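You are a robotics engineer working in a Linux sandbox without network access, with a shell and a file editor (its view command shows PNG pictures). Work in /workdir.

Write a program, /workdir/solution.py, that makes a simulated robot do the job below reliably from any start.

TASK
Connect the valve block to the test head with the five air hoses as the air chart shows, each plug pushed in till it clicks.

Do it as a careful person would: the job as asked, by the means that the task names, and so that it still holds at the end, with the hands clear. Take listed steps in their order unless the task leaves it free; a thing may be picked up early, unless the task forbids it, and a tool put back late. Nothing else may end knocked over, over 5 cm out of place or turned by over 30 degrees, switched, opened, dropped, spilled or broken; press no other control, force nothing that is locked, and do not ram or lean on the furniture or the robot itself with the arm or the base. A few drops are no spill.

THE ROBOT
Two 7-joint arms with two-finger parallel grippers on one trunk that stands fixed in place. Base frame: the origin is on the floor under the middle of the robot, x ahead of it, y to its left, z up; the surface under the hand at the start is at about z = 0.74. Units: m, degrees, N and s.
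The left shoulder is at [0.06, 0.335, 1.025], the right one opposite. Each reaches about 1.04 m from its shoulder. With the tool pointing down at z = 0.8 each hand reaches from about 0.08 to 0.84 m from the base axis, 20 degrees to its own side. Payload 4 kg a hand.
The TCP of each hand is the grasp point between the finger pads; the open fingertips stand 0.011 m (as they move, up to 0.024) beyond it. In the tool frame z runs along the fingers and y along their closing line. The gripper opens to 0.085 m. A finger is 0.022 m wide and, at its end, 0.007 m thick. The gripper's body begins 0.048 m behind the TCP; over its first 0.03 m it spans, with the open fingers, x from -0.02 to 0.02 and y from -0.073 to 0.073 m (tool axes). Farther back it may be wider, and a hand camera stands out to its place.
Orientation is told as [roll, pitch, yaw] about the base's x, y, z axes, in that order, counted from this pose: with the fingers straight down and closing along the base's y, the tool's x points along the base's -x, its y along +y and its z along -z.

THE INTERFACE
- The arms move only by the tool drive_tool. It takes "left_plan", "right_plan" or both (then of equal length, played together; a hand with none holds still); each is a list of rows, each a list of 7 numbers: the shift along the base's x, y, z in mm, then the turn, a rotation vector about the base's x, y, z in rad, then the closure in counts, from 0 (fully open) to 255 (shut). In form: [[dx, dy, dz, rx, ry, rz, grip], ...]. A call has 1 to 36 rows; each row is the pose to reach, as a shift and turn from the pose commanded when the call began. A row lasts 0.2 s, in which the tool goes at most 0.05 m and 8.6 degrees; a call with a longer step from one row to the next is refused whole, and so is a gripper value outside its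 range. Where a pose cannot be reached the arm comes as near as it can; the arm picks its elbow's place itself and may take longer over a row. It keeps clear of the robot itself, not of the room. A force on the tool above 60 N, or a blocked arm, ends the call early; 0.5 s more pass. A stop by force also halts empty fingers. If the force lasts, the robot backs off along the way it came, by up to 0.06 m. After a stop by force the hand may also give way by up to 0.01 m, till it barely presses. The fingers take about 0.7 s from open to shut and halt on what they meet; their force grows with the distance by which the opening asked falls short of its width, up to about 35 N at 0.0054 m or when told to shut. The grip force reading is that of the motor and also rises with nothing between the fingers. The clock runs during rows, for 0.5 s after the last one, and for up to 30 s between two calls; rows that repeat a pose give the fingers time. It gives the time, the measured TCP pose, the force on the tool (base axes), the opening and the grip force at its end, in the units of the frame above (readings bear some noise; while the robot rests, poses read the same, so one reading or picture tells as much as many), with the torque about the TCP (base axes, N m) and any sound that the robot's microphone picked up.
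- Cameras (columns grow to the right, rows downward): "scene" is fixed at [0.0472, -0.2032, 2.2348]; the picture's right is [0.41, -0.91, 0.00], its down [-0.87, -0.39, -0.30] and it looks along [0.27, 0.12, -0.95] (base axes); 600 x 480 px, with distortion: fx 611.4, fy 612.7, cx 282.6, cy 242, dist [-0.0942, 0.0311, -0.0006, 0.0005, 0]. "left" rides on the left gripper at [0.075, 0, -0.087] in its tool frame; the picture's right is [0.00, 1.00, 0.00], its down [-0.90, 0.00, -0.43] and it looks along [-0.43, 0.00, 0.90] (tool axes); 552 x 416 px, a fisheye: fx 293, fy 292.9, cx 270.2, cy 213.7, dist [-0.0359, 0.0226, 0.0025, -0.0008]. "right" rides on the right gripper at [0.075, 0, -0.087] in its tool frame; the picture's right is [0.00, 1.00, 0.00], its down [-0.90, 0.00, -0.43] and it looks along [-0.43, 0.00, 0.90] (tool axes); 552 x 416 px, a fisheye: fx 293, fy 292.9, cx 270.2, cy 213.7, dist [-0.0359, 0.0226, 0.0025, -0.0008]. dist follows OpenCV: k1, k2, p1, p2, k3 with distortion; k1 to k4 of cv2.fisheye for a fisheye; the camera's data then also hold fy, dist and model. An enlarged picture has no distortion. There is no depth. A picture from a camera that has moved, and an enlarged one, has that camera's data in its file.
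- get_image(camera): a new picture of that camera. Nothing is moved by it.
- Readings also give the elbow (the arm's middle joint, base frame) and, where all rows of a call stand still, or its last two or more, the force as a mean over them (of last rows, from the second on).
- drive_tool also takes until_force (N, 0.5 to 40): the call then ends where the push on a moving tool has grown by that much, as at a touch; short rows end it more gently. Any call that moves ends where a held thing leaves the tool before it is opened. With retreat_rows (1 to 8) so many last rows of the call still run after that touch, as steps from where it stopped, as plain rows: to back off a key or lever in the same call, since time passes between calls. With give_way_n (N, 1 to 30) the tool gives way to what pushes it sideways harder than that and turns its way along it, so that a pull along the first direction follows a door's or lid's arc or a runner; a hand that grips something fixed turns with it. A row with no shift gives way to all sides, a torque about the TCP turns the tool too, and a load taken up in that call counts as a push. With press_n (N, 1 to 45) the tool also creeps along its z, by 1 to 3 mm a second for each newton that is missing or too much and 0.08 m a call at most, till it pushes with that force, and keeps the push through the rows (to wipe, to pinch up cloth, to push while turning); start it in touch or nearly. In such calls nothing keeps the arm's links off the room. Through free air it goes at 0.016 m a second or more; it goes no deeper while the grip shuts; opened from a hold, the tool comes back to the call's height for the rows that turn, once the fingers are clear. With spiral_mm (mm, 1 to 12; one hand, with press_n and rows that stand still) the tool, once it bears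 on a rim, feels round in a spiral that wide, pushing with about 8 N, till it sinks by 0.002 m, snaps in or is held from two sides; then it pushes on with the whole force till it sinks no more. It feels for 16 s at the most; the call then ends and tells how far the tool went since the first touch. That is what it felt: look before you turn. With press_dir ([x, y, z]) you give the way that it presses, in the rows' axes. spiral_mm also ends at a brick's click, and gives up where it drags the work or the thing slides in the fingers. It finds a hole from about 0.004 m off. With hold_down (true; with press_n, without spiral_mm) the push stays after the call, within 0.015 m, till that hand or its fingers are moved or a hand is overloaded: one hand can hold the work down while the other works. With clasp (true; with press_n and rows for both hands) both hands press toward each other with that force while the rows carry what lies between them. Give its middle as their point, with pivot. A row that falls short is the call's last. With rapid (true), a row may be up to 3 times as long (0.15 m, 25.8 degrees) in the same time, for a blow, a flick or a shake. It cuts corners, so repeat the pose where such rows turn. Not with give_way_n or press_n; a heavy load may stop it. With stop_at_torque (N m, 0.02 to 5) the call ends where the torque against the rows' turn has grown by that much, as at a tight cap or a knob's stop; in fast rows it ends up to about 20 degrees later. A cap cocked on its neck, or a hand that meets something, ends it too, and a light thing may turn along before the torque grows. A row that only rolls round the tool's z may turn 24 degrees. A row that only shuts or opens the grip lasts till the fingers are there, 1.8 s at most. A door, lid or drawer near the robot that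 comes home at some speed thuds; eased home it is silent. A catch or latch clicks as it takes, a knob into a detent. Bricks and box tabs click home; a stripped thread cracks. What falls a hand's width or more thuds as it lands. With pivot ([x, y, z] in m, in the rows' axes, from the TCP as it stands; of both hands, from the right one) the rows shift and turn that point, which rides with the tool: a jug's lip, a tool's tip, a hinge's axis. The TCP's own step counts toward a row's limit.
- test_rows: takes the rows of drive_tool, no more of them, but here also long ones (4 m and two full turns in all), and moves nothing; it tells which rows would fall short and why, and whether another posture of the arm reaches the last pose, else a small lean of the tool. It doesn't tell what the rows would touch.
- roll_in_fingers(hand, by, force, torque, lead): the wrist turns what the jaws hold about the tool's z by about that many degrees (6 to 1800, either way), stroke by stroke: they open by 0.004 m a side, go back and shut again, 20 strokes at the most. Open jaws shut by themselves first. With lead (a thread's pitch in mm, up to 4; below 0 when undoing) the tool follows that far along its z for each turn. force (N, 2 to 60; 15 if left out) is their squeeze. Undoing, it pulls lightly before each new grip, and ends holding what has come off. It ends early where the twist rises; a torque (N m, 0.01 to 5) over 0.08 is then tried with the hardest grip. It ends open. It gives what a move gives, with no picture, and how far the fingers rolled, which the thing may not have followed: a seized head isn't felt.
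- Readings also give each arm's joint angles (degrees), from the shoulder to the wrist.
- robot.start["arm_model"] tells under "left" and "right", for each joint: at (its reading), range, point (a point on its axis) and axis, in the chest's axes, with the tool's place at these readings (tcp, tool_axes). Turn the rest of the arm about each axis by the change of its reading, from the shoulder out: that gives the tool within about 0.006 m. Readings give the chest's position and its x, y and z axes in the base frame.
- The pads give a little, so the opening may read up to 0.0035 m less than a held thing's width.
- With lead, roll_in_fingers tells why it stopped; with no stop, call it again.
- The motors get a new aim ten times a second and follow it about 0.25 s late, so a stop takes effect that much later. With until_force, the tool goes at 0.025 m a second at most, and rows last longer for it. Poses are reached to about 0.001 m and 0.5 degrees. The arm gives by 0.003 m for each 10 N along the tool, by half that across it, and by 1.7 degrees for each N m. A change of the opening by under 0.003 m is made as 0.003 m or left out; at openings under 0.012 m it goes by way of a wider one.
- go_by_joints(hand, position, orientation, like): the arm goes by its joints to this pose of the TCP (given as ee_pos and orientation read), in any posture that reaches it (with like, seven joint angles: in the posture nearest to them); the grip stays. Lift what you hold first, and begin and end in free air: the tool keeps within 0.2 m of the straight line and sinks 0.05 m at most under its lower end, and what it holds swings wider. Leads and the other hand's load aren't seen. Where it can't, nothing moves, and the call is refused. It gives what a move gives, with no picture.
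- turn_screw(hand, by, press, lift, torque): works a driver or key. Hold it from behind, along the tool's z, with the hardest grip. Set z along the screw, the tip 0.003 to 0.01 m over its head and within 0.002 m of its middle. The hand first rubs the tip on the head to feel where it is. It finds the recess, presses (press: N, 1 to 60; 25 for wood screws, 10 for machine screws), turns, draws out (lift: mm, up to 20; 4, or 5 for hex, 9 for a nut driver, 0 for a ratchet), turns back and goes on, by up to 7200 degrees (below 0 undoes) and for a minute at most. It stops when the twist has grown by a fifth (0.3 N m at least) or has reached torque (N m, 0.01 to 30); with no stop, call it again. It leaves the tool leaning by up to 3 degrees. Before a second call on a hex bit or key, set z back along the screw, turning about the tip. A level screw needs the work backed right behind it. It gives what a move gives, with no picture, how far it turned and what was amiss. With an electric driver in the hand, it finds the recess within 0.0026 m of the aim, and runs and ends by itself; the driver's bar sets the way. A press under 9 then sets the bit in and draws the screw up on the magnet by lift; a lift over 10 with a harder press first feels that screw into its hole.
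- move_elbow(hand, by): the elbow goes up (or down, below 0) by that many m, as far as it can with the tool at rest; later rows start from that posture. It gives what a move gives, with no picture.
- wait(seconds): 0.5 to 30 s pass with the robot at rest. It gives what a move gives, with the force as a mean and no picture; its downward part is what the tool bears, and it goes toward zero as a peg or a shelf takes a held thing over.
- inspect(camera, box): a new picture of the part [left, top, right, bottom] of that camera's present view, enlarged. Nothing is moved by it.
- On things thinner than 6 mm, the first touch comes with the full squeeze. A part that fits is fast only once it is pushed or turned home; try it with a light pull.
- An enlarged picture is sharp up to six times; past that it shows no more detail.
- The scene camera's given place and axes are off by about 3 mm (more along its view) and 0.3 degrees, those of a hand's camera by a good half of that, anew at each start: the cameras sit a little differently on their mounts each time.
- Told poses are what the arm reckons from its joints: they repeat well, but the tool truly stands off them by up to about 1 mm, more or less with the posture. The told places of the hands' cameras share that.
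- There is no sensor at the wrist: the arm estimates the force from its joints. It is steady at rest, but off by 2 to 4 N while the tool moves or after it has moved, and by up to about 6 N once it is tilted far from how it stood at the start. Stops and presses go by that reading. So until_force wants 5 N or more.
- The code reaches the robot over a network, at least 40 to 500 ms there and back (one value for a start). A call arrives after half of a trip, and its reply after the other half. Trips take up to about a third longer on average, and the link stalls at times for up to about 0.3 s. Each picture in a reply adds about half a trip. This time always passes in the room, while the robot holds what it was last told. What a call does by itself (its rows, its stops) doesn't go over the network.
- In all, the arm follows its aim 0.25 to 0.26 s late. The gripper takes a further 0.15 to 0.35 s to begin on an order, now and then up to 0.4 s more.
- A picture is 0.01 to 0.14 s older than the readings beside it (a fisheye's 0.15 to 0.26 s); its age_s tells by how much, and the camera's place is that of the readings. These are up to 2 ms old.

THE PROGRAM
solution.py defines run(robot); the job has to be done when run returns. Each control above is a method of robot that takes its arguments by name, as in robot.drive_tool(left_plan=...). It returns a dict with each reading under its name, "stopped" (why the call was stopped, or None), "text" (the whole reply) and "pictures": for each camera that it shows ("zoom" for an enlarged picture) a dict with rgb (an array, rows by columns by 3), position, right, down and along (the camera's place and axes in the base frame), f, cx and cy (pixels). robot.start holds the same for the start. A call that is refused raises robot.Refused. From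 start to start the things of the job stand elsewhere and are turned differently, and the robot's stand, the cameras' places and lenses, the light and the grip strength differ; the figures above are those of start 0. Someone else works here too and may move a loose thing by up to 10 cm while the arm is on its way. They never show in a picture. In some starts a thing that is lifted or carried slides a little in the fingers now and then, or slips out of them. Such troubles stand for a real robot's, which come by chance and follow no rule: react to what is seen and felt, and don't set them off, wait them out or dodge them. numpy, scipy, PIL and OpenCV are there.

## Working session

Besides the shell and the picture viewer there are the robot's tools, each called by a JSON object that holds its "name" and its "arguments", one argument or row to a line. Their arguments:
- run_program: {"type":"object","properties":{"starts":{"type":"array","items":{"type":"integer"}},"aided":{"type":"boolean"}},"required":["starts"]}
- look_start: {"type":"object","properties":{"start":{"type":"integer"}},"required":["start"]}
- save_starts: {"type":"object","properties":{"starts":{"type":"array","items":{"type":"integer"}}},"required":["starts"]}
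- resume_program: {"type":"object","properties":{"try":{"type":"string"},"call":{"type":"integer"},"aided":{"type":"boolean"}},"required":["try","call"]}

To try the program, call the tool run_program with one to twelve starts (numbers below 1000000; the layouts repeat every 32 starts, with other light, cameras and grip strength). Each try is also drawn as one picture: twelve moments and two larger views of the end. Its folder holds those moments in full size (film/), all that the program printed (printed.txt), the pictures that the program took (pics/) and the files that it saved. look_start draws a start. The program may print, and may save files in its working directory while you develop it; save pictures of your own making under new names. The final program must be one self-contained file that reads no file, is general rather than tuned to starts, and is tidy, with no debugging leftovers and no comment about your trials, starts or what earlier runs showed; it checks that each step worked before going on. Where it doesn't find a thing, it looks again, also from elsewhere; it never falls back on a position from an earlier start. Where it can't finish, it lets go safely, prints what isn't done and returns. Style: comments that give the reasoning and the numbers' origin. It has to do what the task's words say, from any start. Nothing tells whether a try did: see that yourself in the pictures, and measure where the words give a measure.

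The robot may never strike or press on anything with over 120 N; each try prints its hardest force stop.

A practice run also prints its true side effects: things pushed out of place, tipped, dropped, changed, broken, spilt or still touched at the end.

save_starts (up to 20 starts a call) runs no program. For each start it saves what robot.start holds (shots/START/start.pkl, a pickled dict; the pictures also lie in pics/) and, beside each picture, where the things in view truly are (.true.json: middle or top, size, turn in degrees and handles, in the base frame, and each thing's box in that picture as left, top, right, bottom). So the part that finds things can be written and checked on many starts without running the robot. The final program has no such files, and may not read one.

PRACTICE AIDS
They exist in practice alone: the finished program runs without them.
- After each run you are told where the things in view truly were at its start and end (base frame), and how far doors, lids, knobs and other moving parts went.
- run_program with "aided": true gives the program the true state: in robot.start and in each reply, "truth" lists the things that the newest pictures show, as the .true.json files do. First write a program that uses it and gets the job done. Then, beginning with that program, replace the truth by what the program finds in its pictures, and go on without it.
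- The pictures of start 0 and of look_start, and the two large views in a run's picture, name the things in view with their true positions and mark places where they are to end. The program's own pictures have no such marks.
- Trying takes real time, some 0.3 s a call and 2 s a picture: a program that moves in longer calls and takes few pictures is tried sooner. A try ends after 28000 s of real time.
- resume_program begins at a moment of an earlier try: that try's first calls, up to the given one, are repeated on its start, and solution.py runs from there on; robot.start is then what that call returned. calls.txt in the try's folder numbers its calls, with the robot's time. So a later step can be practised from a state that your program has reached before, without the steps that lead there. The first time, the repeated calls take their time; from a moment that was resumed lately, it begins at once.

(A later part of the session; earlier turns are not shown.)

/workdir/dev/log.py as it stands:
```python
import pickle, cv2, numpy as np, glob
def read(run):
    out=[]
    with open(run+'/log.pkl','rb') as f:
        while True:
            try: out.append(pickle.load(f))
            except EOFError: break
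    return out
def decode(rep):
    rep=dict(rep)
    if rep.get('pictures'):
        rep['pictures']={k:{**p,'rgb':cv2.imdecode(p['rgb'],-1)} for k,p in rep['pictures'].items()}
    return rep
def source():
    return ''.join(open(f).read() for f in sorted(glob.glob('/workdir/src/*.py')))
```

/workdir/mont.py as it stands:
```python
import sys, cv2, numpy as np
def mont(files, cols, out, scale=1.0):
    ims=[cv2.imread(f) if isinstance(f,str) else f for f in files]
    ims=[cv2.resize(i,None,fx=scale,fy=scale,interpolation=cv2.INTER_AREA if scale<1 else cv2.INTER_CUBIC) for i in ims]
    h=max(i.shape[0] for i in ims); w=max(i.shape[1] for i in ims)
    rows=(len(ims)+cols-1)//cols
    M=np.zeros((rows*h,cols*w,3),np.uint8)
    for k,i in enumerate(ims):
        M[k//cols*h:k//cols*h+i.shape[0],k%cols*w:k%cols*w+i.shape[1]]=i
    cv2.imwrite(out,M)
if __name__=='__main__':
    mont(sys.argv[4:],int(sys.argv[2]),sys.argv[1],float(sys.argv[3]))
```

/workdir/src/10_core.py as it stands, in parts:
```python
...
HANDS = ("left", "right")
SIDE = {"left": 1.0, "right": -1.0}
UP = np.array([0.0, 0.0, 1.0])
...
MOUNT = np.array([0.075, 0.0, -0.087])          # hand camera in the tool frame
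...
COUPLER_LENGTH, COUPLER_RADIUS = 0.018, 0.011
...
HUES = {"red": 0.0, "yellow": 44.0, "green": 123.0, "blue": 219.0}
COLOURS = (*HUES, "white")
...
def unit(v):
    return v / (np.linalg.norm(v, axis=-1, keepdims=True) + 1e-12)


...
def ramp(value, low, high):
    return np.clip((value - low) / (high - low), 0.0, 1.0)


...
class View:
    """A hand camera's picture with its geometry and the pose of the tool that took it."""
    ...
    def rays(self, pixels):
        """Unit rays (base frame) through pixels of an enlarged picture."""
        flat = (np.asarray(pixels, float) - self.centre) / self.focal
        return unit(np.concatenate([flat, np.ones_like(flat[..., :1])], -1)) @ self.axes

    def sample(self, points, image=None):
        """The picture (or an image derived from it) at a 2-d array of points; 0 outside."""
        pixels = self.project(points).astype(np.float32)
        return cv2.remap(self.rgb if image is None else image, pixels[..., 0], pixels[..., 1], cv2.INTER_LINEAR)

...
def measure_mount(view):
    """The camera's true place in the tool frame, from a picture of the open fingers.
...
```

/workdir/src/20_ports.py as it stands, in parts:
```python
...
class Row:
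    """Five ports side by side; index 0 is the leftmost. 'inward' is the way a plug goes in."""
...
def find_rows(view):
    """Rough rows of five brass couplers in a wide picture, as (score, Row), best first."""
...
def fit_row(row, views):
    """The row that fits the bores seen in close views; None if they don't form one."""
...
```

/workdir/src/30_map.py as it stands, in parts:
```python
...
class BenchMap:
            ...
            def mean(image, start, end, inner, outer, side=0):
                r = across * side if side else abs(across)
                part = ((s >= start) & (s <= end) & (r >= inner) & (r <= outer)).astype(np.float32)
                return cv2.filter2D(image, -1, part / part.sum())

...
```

```bash
cd /workdir; cat > dev/show.py <<'EOF'
import sys; sys.path.insert(0,'/workdir/dev')
from log import *
L=read(sys.argv[1]); a=int(sys.argv[2]) if len(sys.argv)>2 else 0; b=int(sys.argv[3]) if len(sys.argv)>3 else len(L)
J='-j' in sys.argv
for i,(n,kw,r,tag) in list(enumerate(L))[a:b]:
    if n in('get_image','inspect'): print(i,n,kw,tag); continue
    k={x:(len(v) if 'plan' in x else v) for x,v in kw.items()}
    print(i,n,k,tag,r.get('time'),'STOP' if r.get('stopped') else '',r.get('stopped') or '',r.get('heard',''),r.get('refused',''),{x:v for x,v in r.items() if not x.startswith(('left_','right_','chest','time','text','pictures','stopped','truth','heard','arm_model','refused'))} or '')
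    for h in ('left','right'):
        if h+'_ee_pos' in r and (n=='start' or h+'_plan' in kw or kw.get('hand')==h): print('     ',h[0],r[h+'_ee_pos'],r[h+'_orientation'],'F',r[h+'_force'],'w',r[h+'_width'],r[h+'_joint angles'] if J else '')
EOF
python3 dev/show.py runs/010_start16 0 9 -j; python3 dev/show.py runs/010_start18 0 3 -j;  python3 dev/show.py runs/009_start11 0 3 -j; python3 mont.py view/a.png 4 0.8 $(ls runs/010_start7/pics/*zoom.png | head -4)
```

```text
0 start {}  0.0     
      l [0.5419, 0.037, 1.1035] [-0.1, 0.0, 0.0] F [0.0, 0.0, 0.0] w 0.0852 [25.7, 37.9, -14.6, 42.9, 9.0, 99.9, 144.3]
      r [0.4368, -0.3862, 1.0951] [0.0, 0.0, 0.0] F [0.0, 0.0, 0.0] w 0.0852 [39.4, 13.5, 61.8, 88.5, -11.9, 85.1, -157.2]
1 go_by_joints {'hand': 'left', 'position': [0.45, 0.13, 1.08], 'orientation': [0, 0, 0], 'like': [4.9, 19.5, -31.9, 83.4, 10.3, 80.1, 143]}  2.5     
      l [0.4506, 0.1299, 1.0804] [-0.1, 0.1, 0.1] F [-0.2, -0.3, 0.1] w 0.0852 [5.3, 20.5, -32.1, 78.2, 10.6, 84.3, 143.2]
2 go_by_joints {'hand': 'right', 'position': [0.45, -0.27, 1.08], 'orientation': [0, 0, 0], 'like': [-33.7, 28.2, -67.7, 83.7, 26, 85.4, 146.4]}  18.6     
      r [0.4498, -0.2701, 1.0794] [-0.1, 0.2, -0.1] F [-0.4, -1.7, 2.3] w 0.0852 [-37.4, 24.2, -68.9, 85.7, 22.5, 85.7, 148.4]
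3 get_image {'camera': 'left'} wide
4 get_image {'camera': 'right'} wide
5 drive_tool {'left_plan': 13, 'right_plan': 13} wide 22.1     {'left hand out of reach, approached as far as the arm can': 'row 10 (row 10: the arm would meet the other arm; short by 0.029 m and 2.0 degrees)', "left joints allow a turn about the tool's z of": [70.0, -80.0], "right joints allow a turn about the tool's z of": [50.0, -70.0]}
      l [0.5546, -0.1579, 0.9241] [2.5, -26.8, -0.3] F [1.1, 30.1, -3.7] w 0.08 [46.4, 50.3, -18.8, 59.6, 42.9, 64.6, 105.9]
      r [0.5609, -0.3016, 0.9212] [1.4, -29.0, -1.3] F [-2.0, -31.1, 5.4] w 0.0812 [-30.5, 26.4, -46.1, 116.8, 59.6, 25.1, 120.5]
6 inspect {'camera': 'left', 'box': [-12, 138, 267, 258]} row left
0 start {}  0.0     
      l [0.5429, 0.0232, 1.0744] [-0.1, -0.1, 0.0] F [0.0, 0.0, 0.0] w 0.0852 [27.0, 38.6, -13.3, 46.9, 8.2, 95.1, 143.4]
      r [0.4235, -0.421, 1.1155] [-0.1, -0.1, 0.0] F [0.0, 0.0, 0.0] w 0.0852 [34.2, 11.5, 60.7, 86.2, -10.0, 88.1, -153.6]
1 go_by_joints {'hand': 'left', 'position': [0.45, 0.13, 1.08], 'orientation': [0, 0, 0], 'like': [4.9, 19.5, -31.9, 83.4, 10.3, 80.1, 143]}  2.3     
      l [0.45, 0.1302, 1.0806] [-0.2, -0.1, -0.1] F [-0.2, -1.5, 2.4] w 0.0852 [5.1, 20.3, -32.2, 78.5, 10.7, 84.1, 143.3]
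2 go_by_joints {'hand': 'right', 'position': [0.45, -0.27, 1.08], 'orientation': [0, 0, 0], 'like': [-33.7, 28.2, -67.7, 83.7, 26, 85.4, 146.4]}  18.2     
      r [0.4503, -0.27, 1.0794] [-0.2, 0.2, -0.2] F [-0.1, 0.2, -0.4] w 0.0852 [-37.4, 24.5, -69.4, 85.5, 22.9, 86.0, 147.8]
0 start {}  0.0     
      l [0.4516, 0.0835, 1.0816] [0.0, 0.1, 0.0] F [0.0, 0.0, 0.0] w 0.0851 [17.3, 22.7, -23.3, 73.4, 8.7, 85.7, 140.4]
      r [0.4219, -0.3434, 1.0909] [0.0, -0.1, 0.0] F [0.0, 0.0, 0.0] w 0.0851 [117.3, -37.2, 76.6, 92.5, 36.3, 95.9, 140.4]
1 go_by_joints {'hand': 'left', 'position': [0.45, 0.13, 1.08], 'orientation': [0, 0, 0], 'like': [4.9, 19.5, -31.9, 83.4, 10.3, 80.1, 143]}  1.4     
      l [0.4499, 0.1305, 1.0802] [-0.1, 0.0, 0.1] F [0.7, -1.2, -2.4] w 0.0851 [5.2, 20.4, -32.1, 78.4, 10.6, 84.2, 143.2]
2 go_by_joints {'hand': 'right', 'position': [0.45, -0.27, 1.08], 'orientation': [0, 0, 0], 'like': [-33.7, 28.2, -67.7, 83.7, 26, 85.4, 146.4]}  9.1     
      r [0.4498, -0.2702, 1.08] [-0.2, 0.0, 0.0] F [-1.0, -0.6, 0.4] w 0.0851 [-37.6, 24.2, -69.3, 85.7, 22.8, 85.8, 148.2]
```

View /workdir/view/a.png

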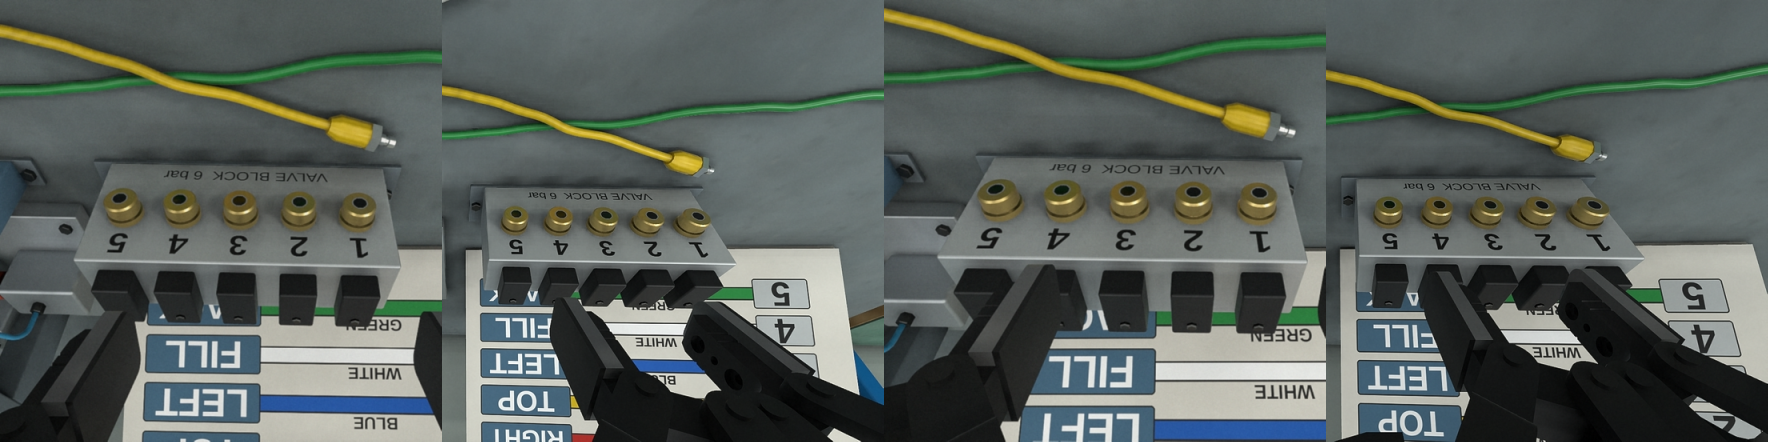

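```bash
cd /workdir; cat > dev/data.py <<'EOF'
import sys,glob; sys.path.insert(0,'/workdir/dev'); sys.path.insert(0,'/workdir')
from log import *
from mont import mont
exec(source())
np.set_printoptions(precision=4,suppress=True,linewidth=200)
class Rb: pass
def bgr(x): return np.ascontiguousarray(np.clip(x,0,255).astype(np.uint8)[:,:,::-1])
class Run:
    def __init__(s,d):
        s.L=read(d); s.start=decode(s.L[0][2]); s.off={}; s.mount={}
        for h in HANDS:
            s.off[h]=View(s.start['pictures'][h]).tcp-np.array(s.start[h+'_ee_pos'])
            m=measure_mount(View(s.start['pictures'][h],s.off[h])); s.mount[h]=MOUNT if m is None else m
    def view(s,i):
        n,kw,r,tag=s.L[i]; h=kw['camera']; p=list(decode(r)['pictures'].values())[0]
        return View(p,s.off[h],s.mount[h])
    def tagged(s,tag): return [s.view(i) for i,l in enumerate(s.L) if l[3]==tag and l[0] in('get_image','inspect') and 'refused' not in l[2]]
    def truth(s):
        T=[]
        for l in s.L:
            for t in l[2].get('truth',[]):
                if not any(t['name']==u['name'] and np.allclose(t['centre'],u['centre'],atol=0.005) for u in T): T.append(t)
        return T
    def rows(s):
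        F=[r for v in s.tagged('wide') for sc,r in find_rows(v) if sc>0.15]; out={}
        for h in HANDS:
            r=max(F,key=lambda r:SIDE[h]*r.middle[1]); out[h]=fit_row(r,s.tagged('row '+h)) or r
        if out['left'].middle[1]-out['right'].middle[1]<0.1: out['right']=Row(out['left'].middle-[0,.26,0],0)
        return out
COLL=['runs/009_start11']+['runs/010_start%d'%k for k in (0,4,7,13,14,17,18)]
EOF
cat > t6.py <<'EOF'
exec(open('dev/data.py').read())
ims=[]
for d in COLL[1:]:
    R=Run(d); ims.append(bgr(R.tagged('chart')[1].rgb))
ims.append(bgr(R.tagged('chart')[0].rgb))
mont(ims,4,'view/a.png',0.8)
EOF
python3 t6.py
```

```text
(no output)
```

View /workdir/view/a.png

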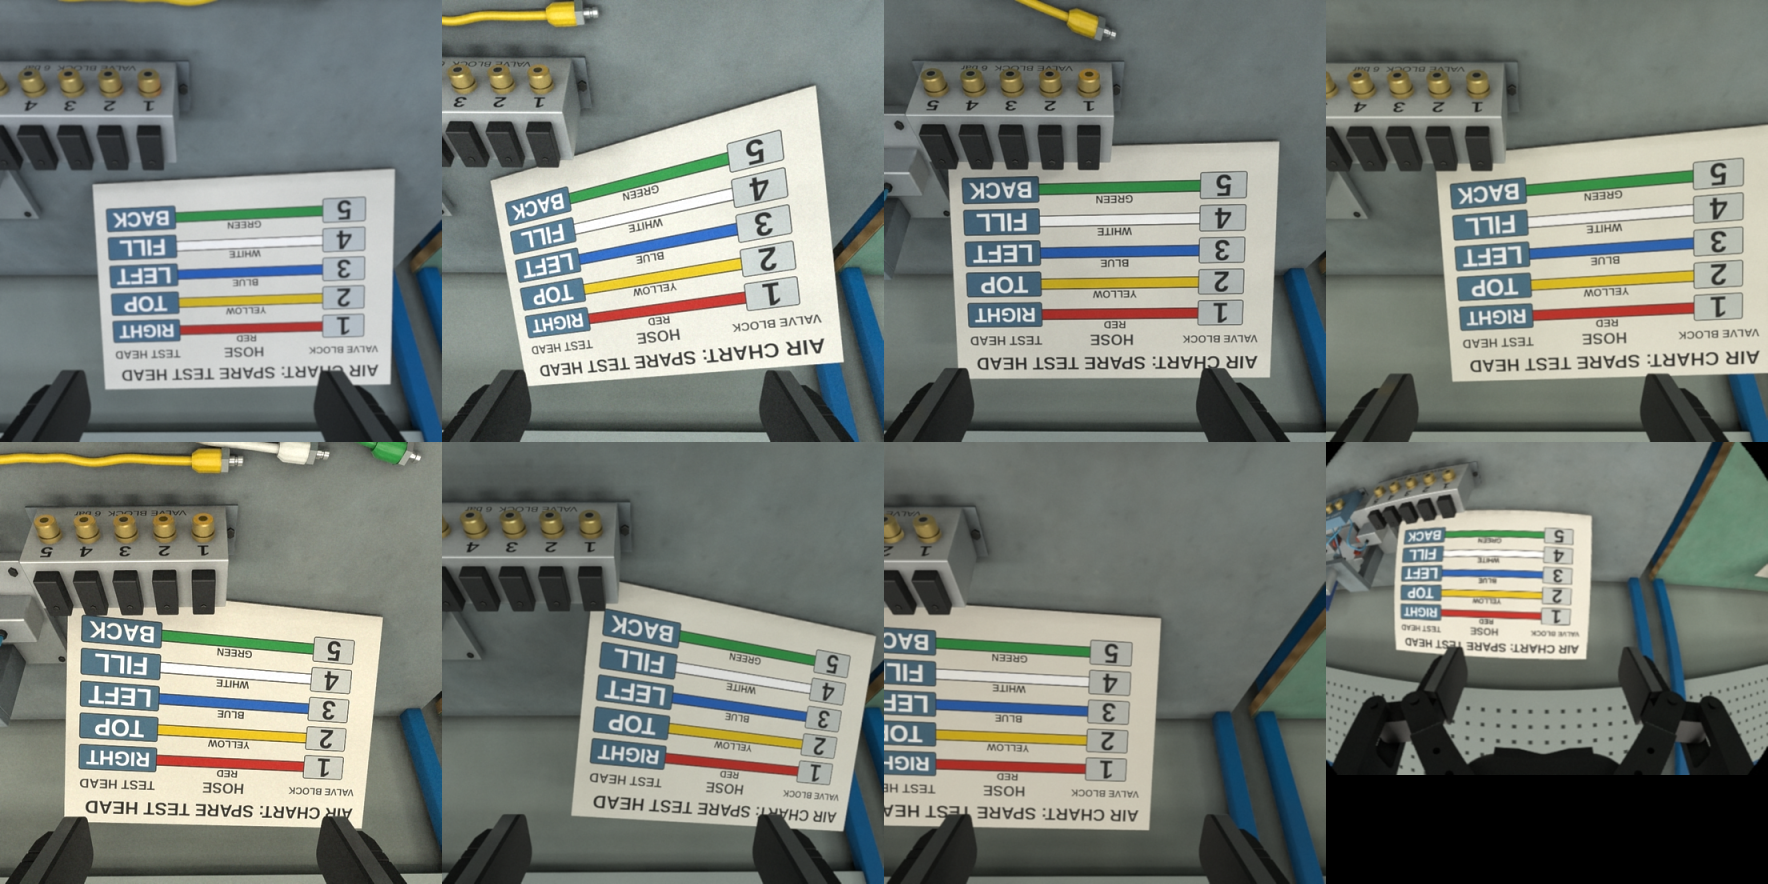

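```bash
cd /workdir; cat > src/25_chart.py <<'EOF'


# ======================================================================== the chart

def hue_and_chroma(rgb, floor):
    a = rgb[..., 0] - 0.5 * (rgb[..., 1] + rgb[..., 2])
    b = 0.866 * (rgb[..., 1] - rgb[..., 2])
    return np.degrees(np.arctan2(b, a)), np.hypot(a, b) / (rgb.max(-1) + floor)


def hue_gap(hue, colour):
    return abs((hue - HUES[colour] + 180) % 360 - 180)


def find_bars(view):
    """The pixels of the chart's red, yellow and green bars: long patches on a bright sheet."""
    hue, chroma = hue_and_chroma(view.rgb, 15)
    grey = view.rgb.mean(-1)
    bars = []
    for colour in ("red", "yellow", "green"):
        labels, _ = ndimage.label((chroma > 0.35) & (hue_gap(hue, colour) < 25))
        best, best_score = None, 0.0
        for number in np.flatnonzero(np.bincount(labels.ravel())[1:] > 150) + 1:
            patch = (labels == number).astype(np.uint8)
            rim = cv2.dilate(patch, np.ones((11, 11))) > cv2.dilate(patch, np.ones((7, 7)))
            score = patch.sum() * ramp(np.median(grey[rim]) / np.percentile(grey, 97), 0.8, 0.9)
            if score > best_score:
                best, best_score = np.argwhere(patch)[:, ::-1], score
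        bars.append(best)
    return None if any(bar is None for bar in bars) else bars


def lettering(patch):
    """The writing in a label's picture, cut to its extent and scaled to a common size."""
    ink = abs(patch - np.median(np.r_[patch[0], patch[-1], patch[:, 0], patch[:, -1]]))
    labels, _ = ndimage.label(ink > 0.5 * np.percentile(ink, 98))
    # What touches the top or the bottom is the label's frame or a coupler.
    rows, columns = np.nonzero(~np.isin(labels, np.r_[0, labels[0], labels[-1]]))
    if len(rows) < 20:
        return np.zeros(48 * 16)
    ink = cv2.resize(ink[rows.min():rows.max() + 1, columns.min():columns.max() + 1], (48, 16),
                     interpolation=cv2.INTER_AREA)
    ink = cv2.GaussianBlur(ink, (0, 0), 1.0).ravel()
    return unit(ink - ink.mean())


def port_labels(row, view):
    """The lettering on the fixture's face, 12.5 to 32 mm above each port."""
    up, left = np.meshgrid(np.arange(0.032, 0.0125, -0.0003), np.arange(0.0178, -0.0178, -0.0003), indexing="ij")
    face = COUPLER_LENGTH * row.inward + left[..., None] * row.leftward + up[..., None] * UP
    return np.array([lettering(view.sample(port + face).mean(-1)) for port in row.ports])


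def read_chart(view, labels):
    """{colour: {hand: port index}} from an enlarged picture of the chart, or None.

    Each line of the chart is a label, a bar in the hose's colour and a second label. The bars'
    ends give the sheet's perspective; the labels are then matched with those at the ports.
    """
    bars = find_bars(view)
    if bars is None:
        return None
    ends = []
    for pixels in bars:
        middle = pixels.mean(0)
        direction = np.linalg.svd(pixels - middle, full_matrices=False)[2][0]
        along = (pixels - middle) @ direction
        pair = middle + np.outer(np.percentile(along, [0.5, 99.5]), direction)
        ends.append(pair[np.argsort(-view.rays(pair)[:, 1])])           # left end first
    ends.sort(key=lambda pair: -view.rays(pair.mean(0))[2])             # top bar first
    # Sheet coordinates: a bar is 200 long, the lines lie 40 apart, the labels adjoin the bars.
    columns = [np.arange(-52, -5, 0.5), np.arange(203, 289, 0.5)]
    best, best_match = None, 0.0
    for top, bottom in [(a, b) for a in range(3) for b in range(a + 2, 5)]:
        corners = np.float32([[0, 40 * top], [200, 40 * top], [0, 40 * bottom], [200, 40 * bottom]])
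        warp = cv2.getPerspectiveTransform(corners, np.float32([*ends[0], *ends[-1]]))

        def cut(xs, line, half):
            grid = np.stack(np.meshgrid(xs, 40 * line + np.arange(-half, half, 0.5)), -1)
            pixels = cv2.perspectiveTransform(grid, warp).astype(np.float32)
            return cv2.remap(view.rgb, pixels[..., 0], pixels[..., 1], cv2.INTER_LINEAR)

        paints = np.array([np.median(cut(np.arange(20.0, 180), line, 2), (0, 1)) for line in range(5)])
        colours = [min(HUES, key=lambda c: hue_gap(hue, c)) if chroma > 0.3 else "white"
                   for hue, chroma in zip(*hue_and_chroma(paints, 15))]
        if set(colours) != set(COLOURS):
            continue
        written = [np.array([lettering(cut(xs, line, 14).mean(-1)) for line in range(5)]) for xs in columns]
        for hands in (HANDS, HANDS[::-1]):
            likeness = [column @ labels[hand].T for column, hand in zip(written, hands)]
            ports = [table.argmax(1) for table in likeness]
            match = min(table.max(1).min() for table in likeness)
            if match > max(best_match, 0.55) and all(len(set(p)) == 5 for p in ports):
                best_match = match
                best = {colour: {hand: int(p[line]) for hand, p in zip(hands, ports)}
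                        for line, colour in enumerate(colours)}
    return best
EOF
cat > t6.py <<'EOF'
exec(open('dev/data.py').read())
_l=lettering; P=[]
def lettering(p):
    o=_l(p); P.append(np.vstack([cv2.resize(p,(120,60)),cv2.resize((o.reshape(16,48)*2000+100).astype(np.float32),(120,40))])); return o
ims=[]
for d in COLL[1:]:
    R=Run(d); rows=R.rows(); P.clear()
    lab={h:port_labels(rows[h],R.tagged('row '+h)[0]) for h in HANDS}
    w,z=R.tagged('chart')
    b=find_bars(w); print(d,None if b is None else [(x.min(0),x.max(0)) for x in b])
    print(read_chart(z,lab))
    ims.append(np.hstack((P+[P[0]*0]*20)[:20]))
cv2.imwrite('view/a.png',cv2.resize(np.vstack(ims),None,fx=0.8,fy=0.8))
EOF
python3 t6.py
```

```text
runs/010_start0 [(array([250, 214]), array([372, 223])), (array([249, 189]), array([372, 199])), (array([247, 117]), array([368, 124]))]
{'red': {'left': 0, 'right': 1}, 'yellow': {'left': 1, 'right': 3}, 'blue': {'left': 2, 'right': 0}, 'white': {'left': 3, 'right': 4}, 'green': {'left': 4, 'right': 2}}
runs/010_start4 [(array([220, 187]), array([357, 213])), (array([216, 158]), array([353, 187])), (array([207,  77]), array([337, 111]))]
{'red': {'left': 0, 'right': 1}, 'yellow': {'left': 1, 'right': 3}, 'blue': {'left': 2, 'right': 0}, 'white': {'left': 3, 'right': 4}, 'green': {'left': 4, 'right': 2}}
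runs/010_start7 [(array([230, 201]), array([365, 210])), (array([229, 174]), array([365, 183])), (array([230,  96]), array([361, 104]))]
None
runs/010_start13 [(array([274, 197]), array([406, 210])), (array([272, 171]), array([405, 183])), (array([268,  94]), array([398, 103]))]
{'red': {'left': 0, 'right': 1}, 'yellow': {'left': 1, 'right': 3}, 'blue': {'left': 2, 'right': 0}, 'white': {'left': 3, 'right': 4}, 'green': {'left': 4, 'right': 2}}
runs/010_start14 [(array([229, 205]), array([358, 218])), (array([230, 178]), array([360, 194])), (array([236, 101]), array([361, 119]))]
{'red': {'left': 0, 'right': 1}, 'yellow': {'left': 1, 'right': 3}, 'blue': {'left': 2, 'right': 0}, 'white': {'left': 3, 'right': 4}, 'green': {'left': 4, 'right': 2}}
runs/010_start17 [(array([288, 205]), array([398, 223])), (array([291, 179]), array([401, 201])), (array([300, 103]), array([405, 133]))]
{'red': {'left': 0, 'right': 1}, 'yellow': {'left': 1, 'right': 3}, 'blue': {'left': 2, 'right': 0}, 'white': {'left': 3, 'right': 4}, 'green': {'left': 4, 'right': 2}}
runs/010_start18 [(array([144, 209]), array([268, 221])), (array([144, 184]), array([269, 195])), (array([149, 111]), array([271, 119]))]
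None[ WARN:0@5.991] global loadsave.cpp:1063 imwrite_ Unsupported depth image for selected encoder is fallbacked to CV_8U.
```

View /workdir/view/a.png

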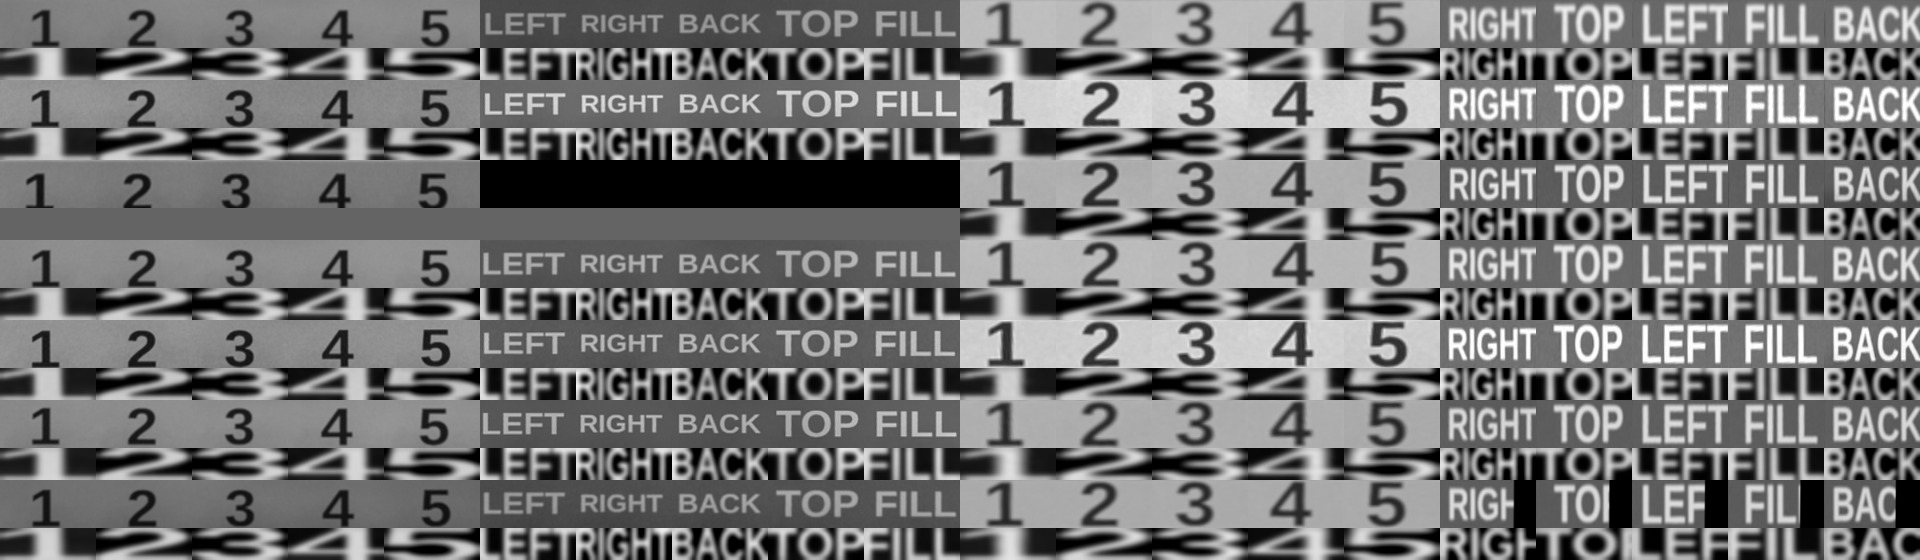

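```bash
cd /workdir; python3 - <<'EOF'
s=open('src/25_chart.py').read()
s=s.replace("""    # What touches the top or the bottom is the label's frame or a coupler.
    rows, columns = np.nonzero(~np.isin(labels, np.r_[0, labels[0], labels[-1]]))
""","""    # Letters fill a good part of the height; the label's frame is either flat or fills it all.
    letters = [number for number, box in enumerate(ndimage.find_objects(labels), 1)
               if 0.2 < (box[0].stop - box[0].start) / len(ink) < 0.99]
    rows, columns = np.nonzero(np.isin(labels, letters))
""")
s=s.replace("12.5 to 32 mm","11 to 32 mm").replace("np.arange(0.032, 0.0125,","np.arange(0.032, 0.011,")
s=s.replace("np.arange(203, 289, 0.5)","np.arange(204, 294, 0.5)").replace("cut(xs, line, 14)","cut(xs, line, 14.5)")
open('src/25_chart.py','w').write(s)
EOF
cat > t6.py <<'EOF'
exec(open('dev/data.py').read())
src=open('src/25_chart.py').read().replace("                best_match = match\n","                best_match = match; print(round(match,2),[round(float((np.sort(t,1)[:,-1]-np.sort(t,1)[:,-2]).min()),2) for t in likeness])\n"); exec(src)
for d in COLL[1:]:
    R=Run(d); rows=R.rows()
    lab={h:port_labels(rows[h],R.tagged('row '+h)[0]) for h in HANDS}
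    w,z=R.tagged('chart')
    print(d,read_chart(z,lab)=={'red': {'left': 0, 'right': 1}, 'yellow': {'left': 1, 'right': 3}, 'blue': {'left': 2, 'right': 0}, 'white': {'left': 3, 'right': 4}, 'green': {'left': 4, 'right': 2}})
EOF
python3 t6.py
cat > t7.py <<'EOF'
exec(open('dev/data.py').read())
ims=[]
for d in COLL:
    R=Run(d); ims+= [bgr(v.rgb) for v in R.tagged('survey')]
mont(ims[:12],4,'view/a.png',0.9)
EOF
python3 t7.py
```

```text
0.96 [0.35, 0.67]
runs/010_start0 True
0.98 [0.38, 0.67]
runs/010_start4 True
runs/010_start7 False
0.98 [0.35, 0.65]
runs/010_start13 True
0.97 [0.38, 0.67]
runs/010_start14 True
0.98 [0.35, 0.67]
runs/010_start17 True
runs/010_start18 False
```

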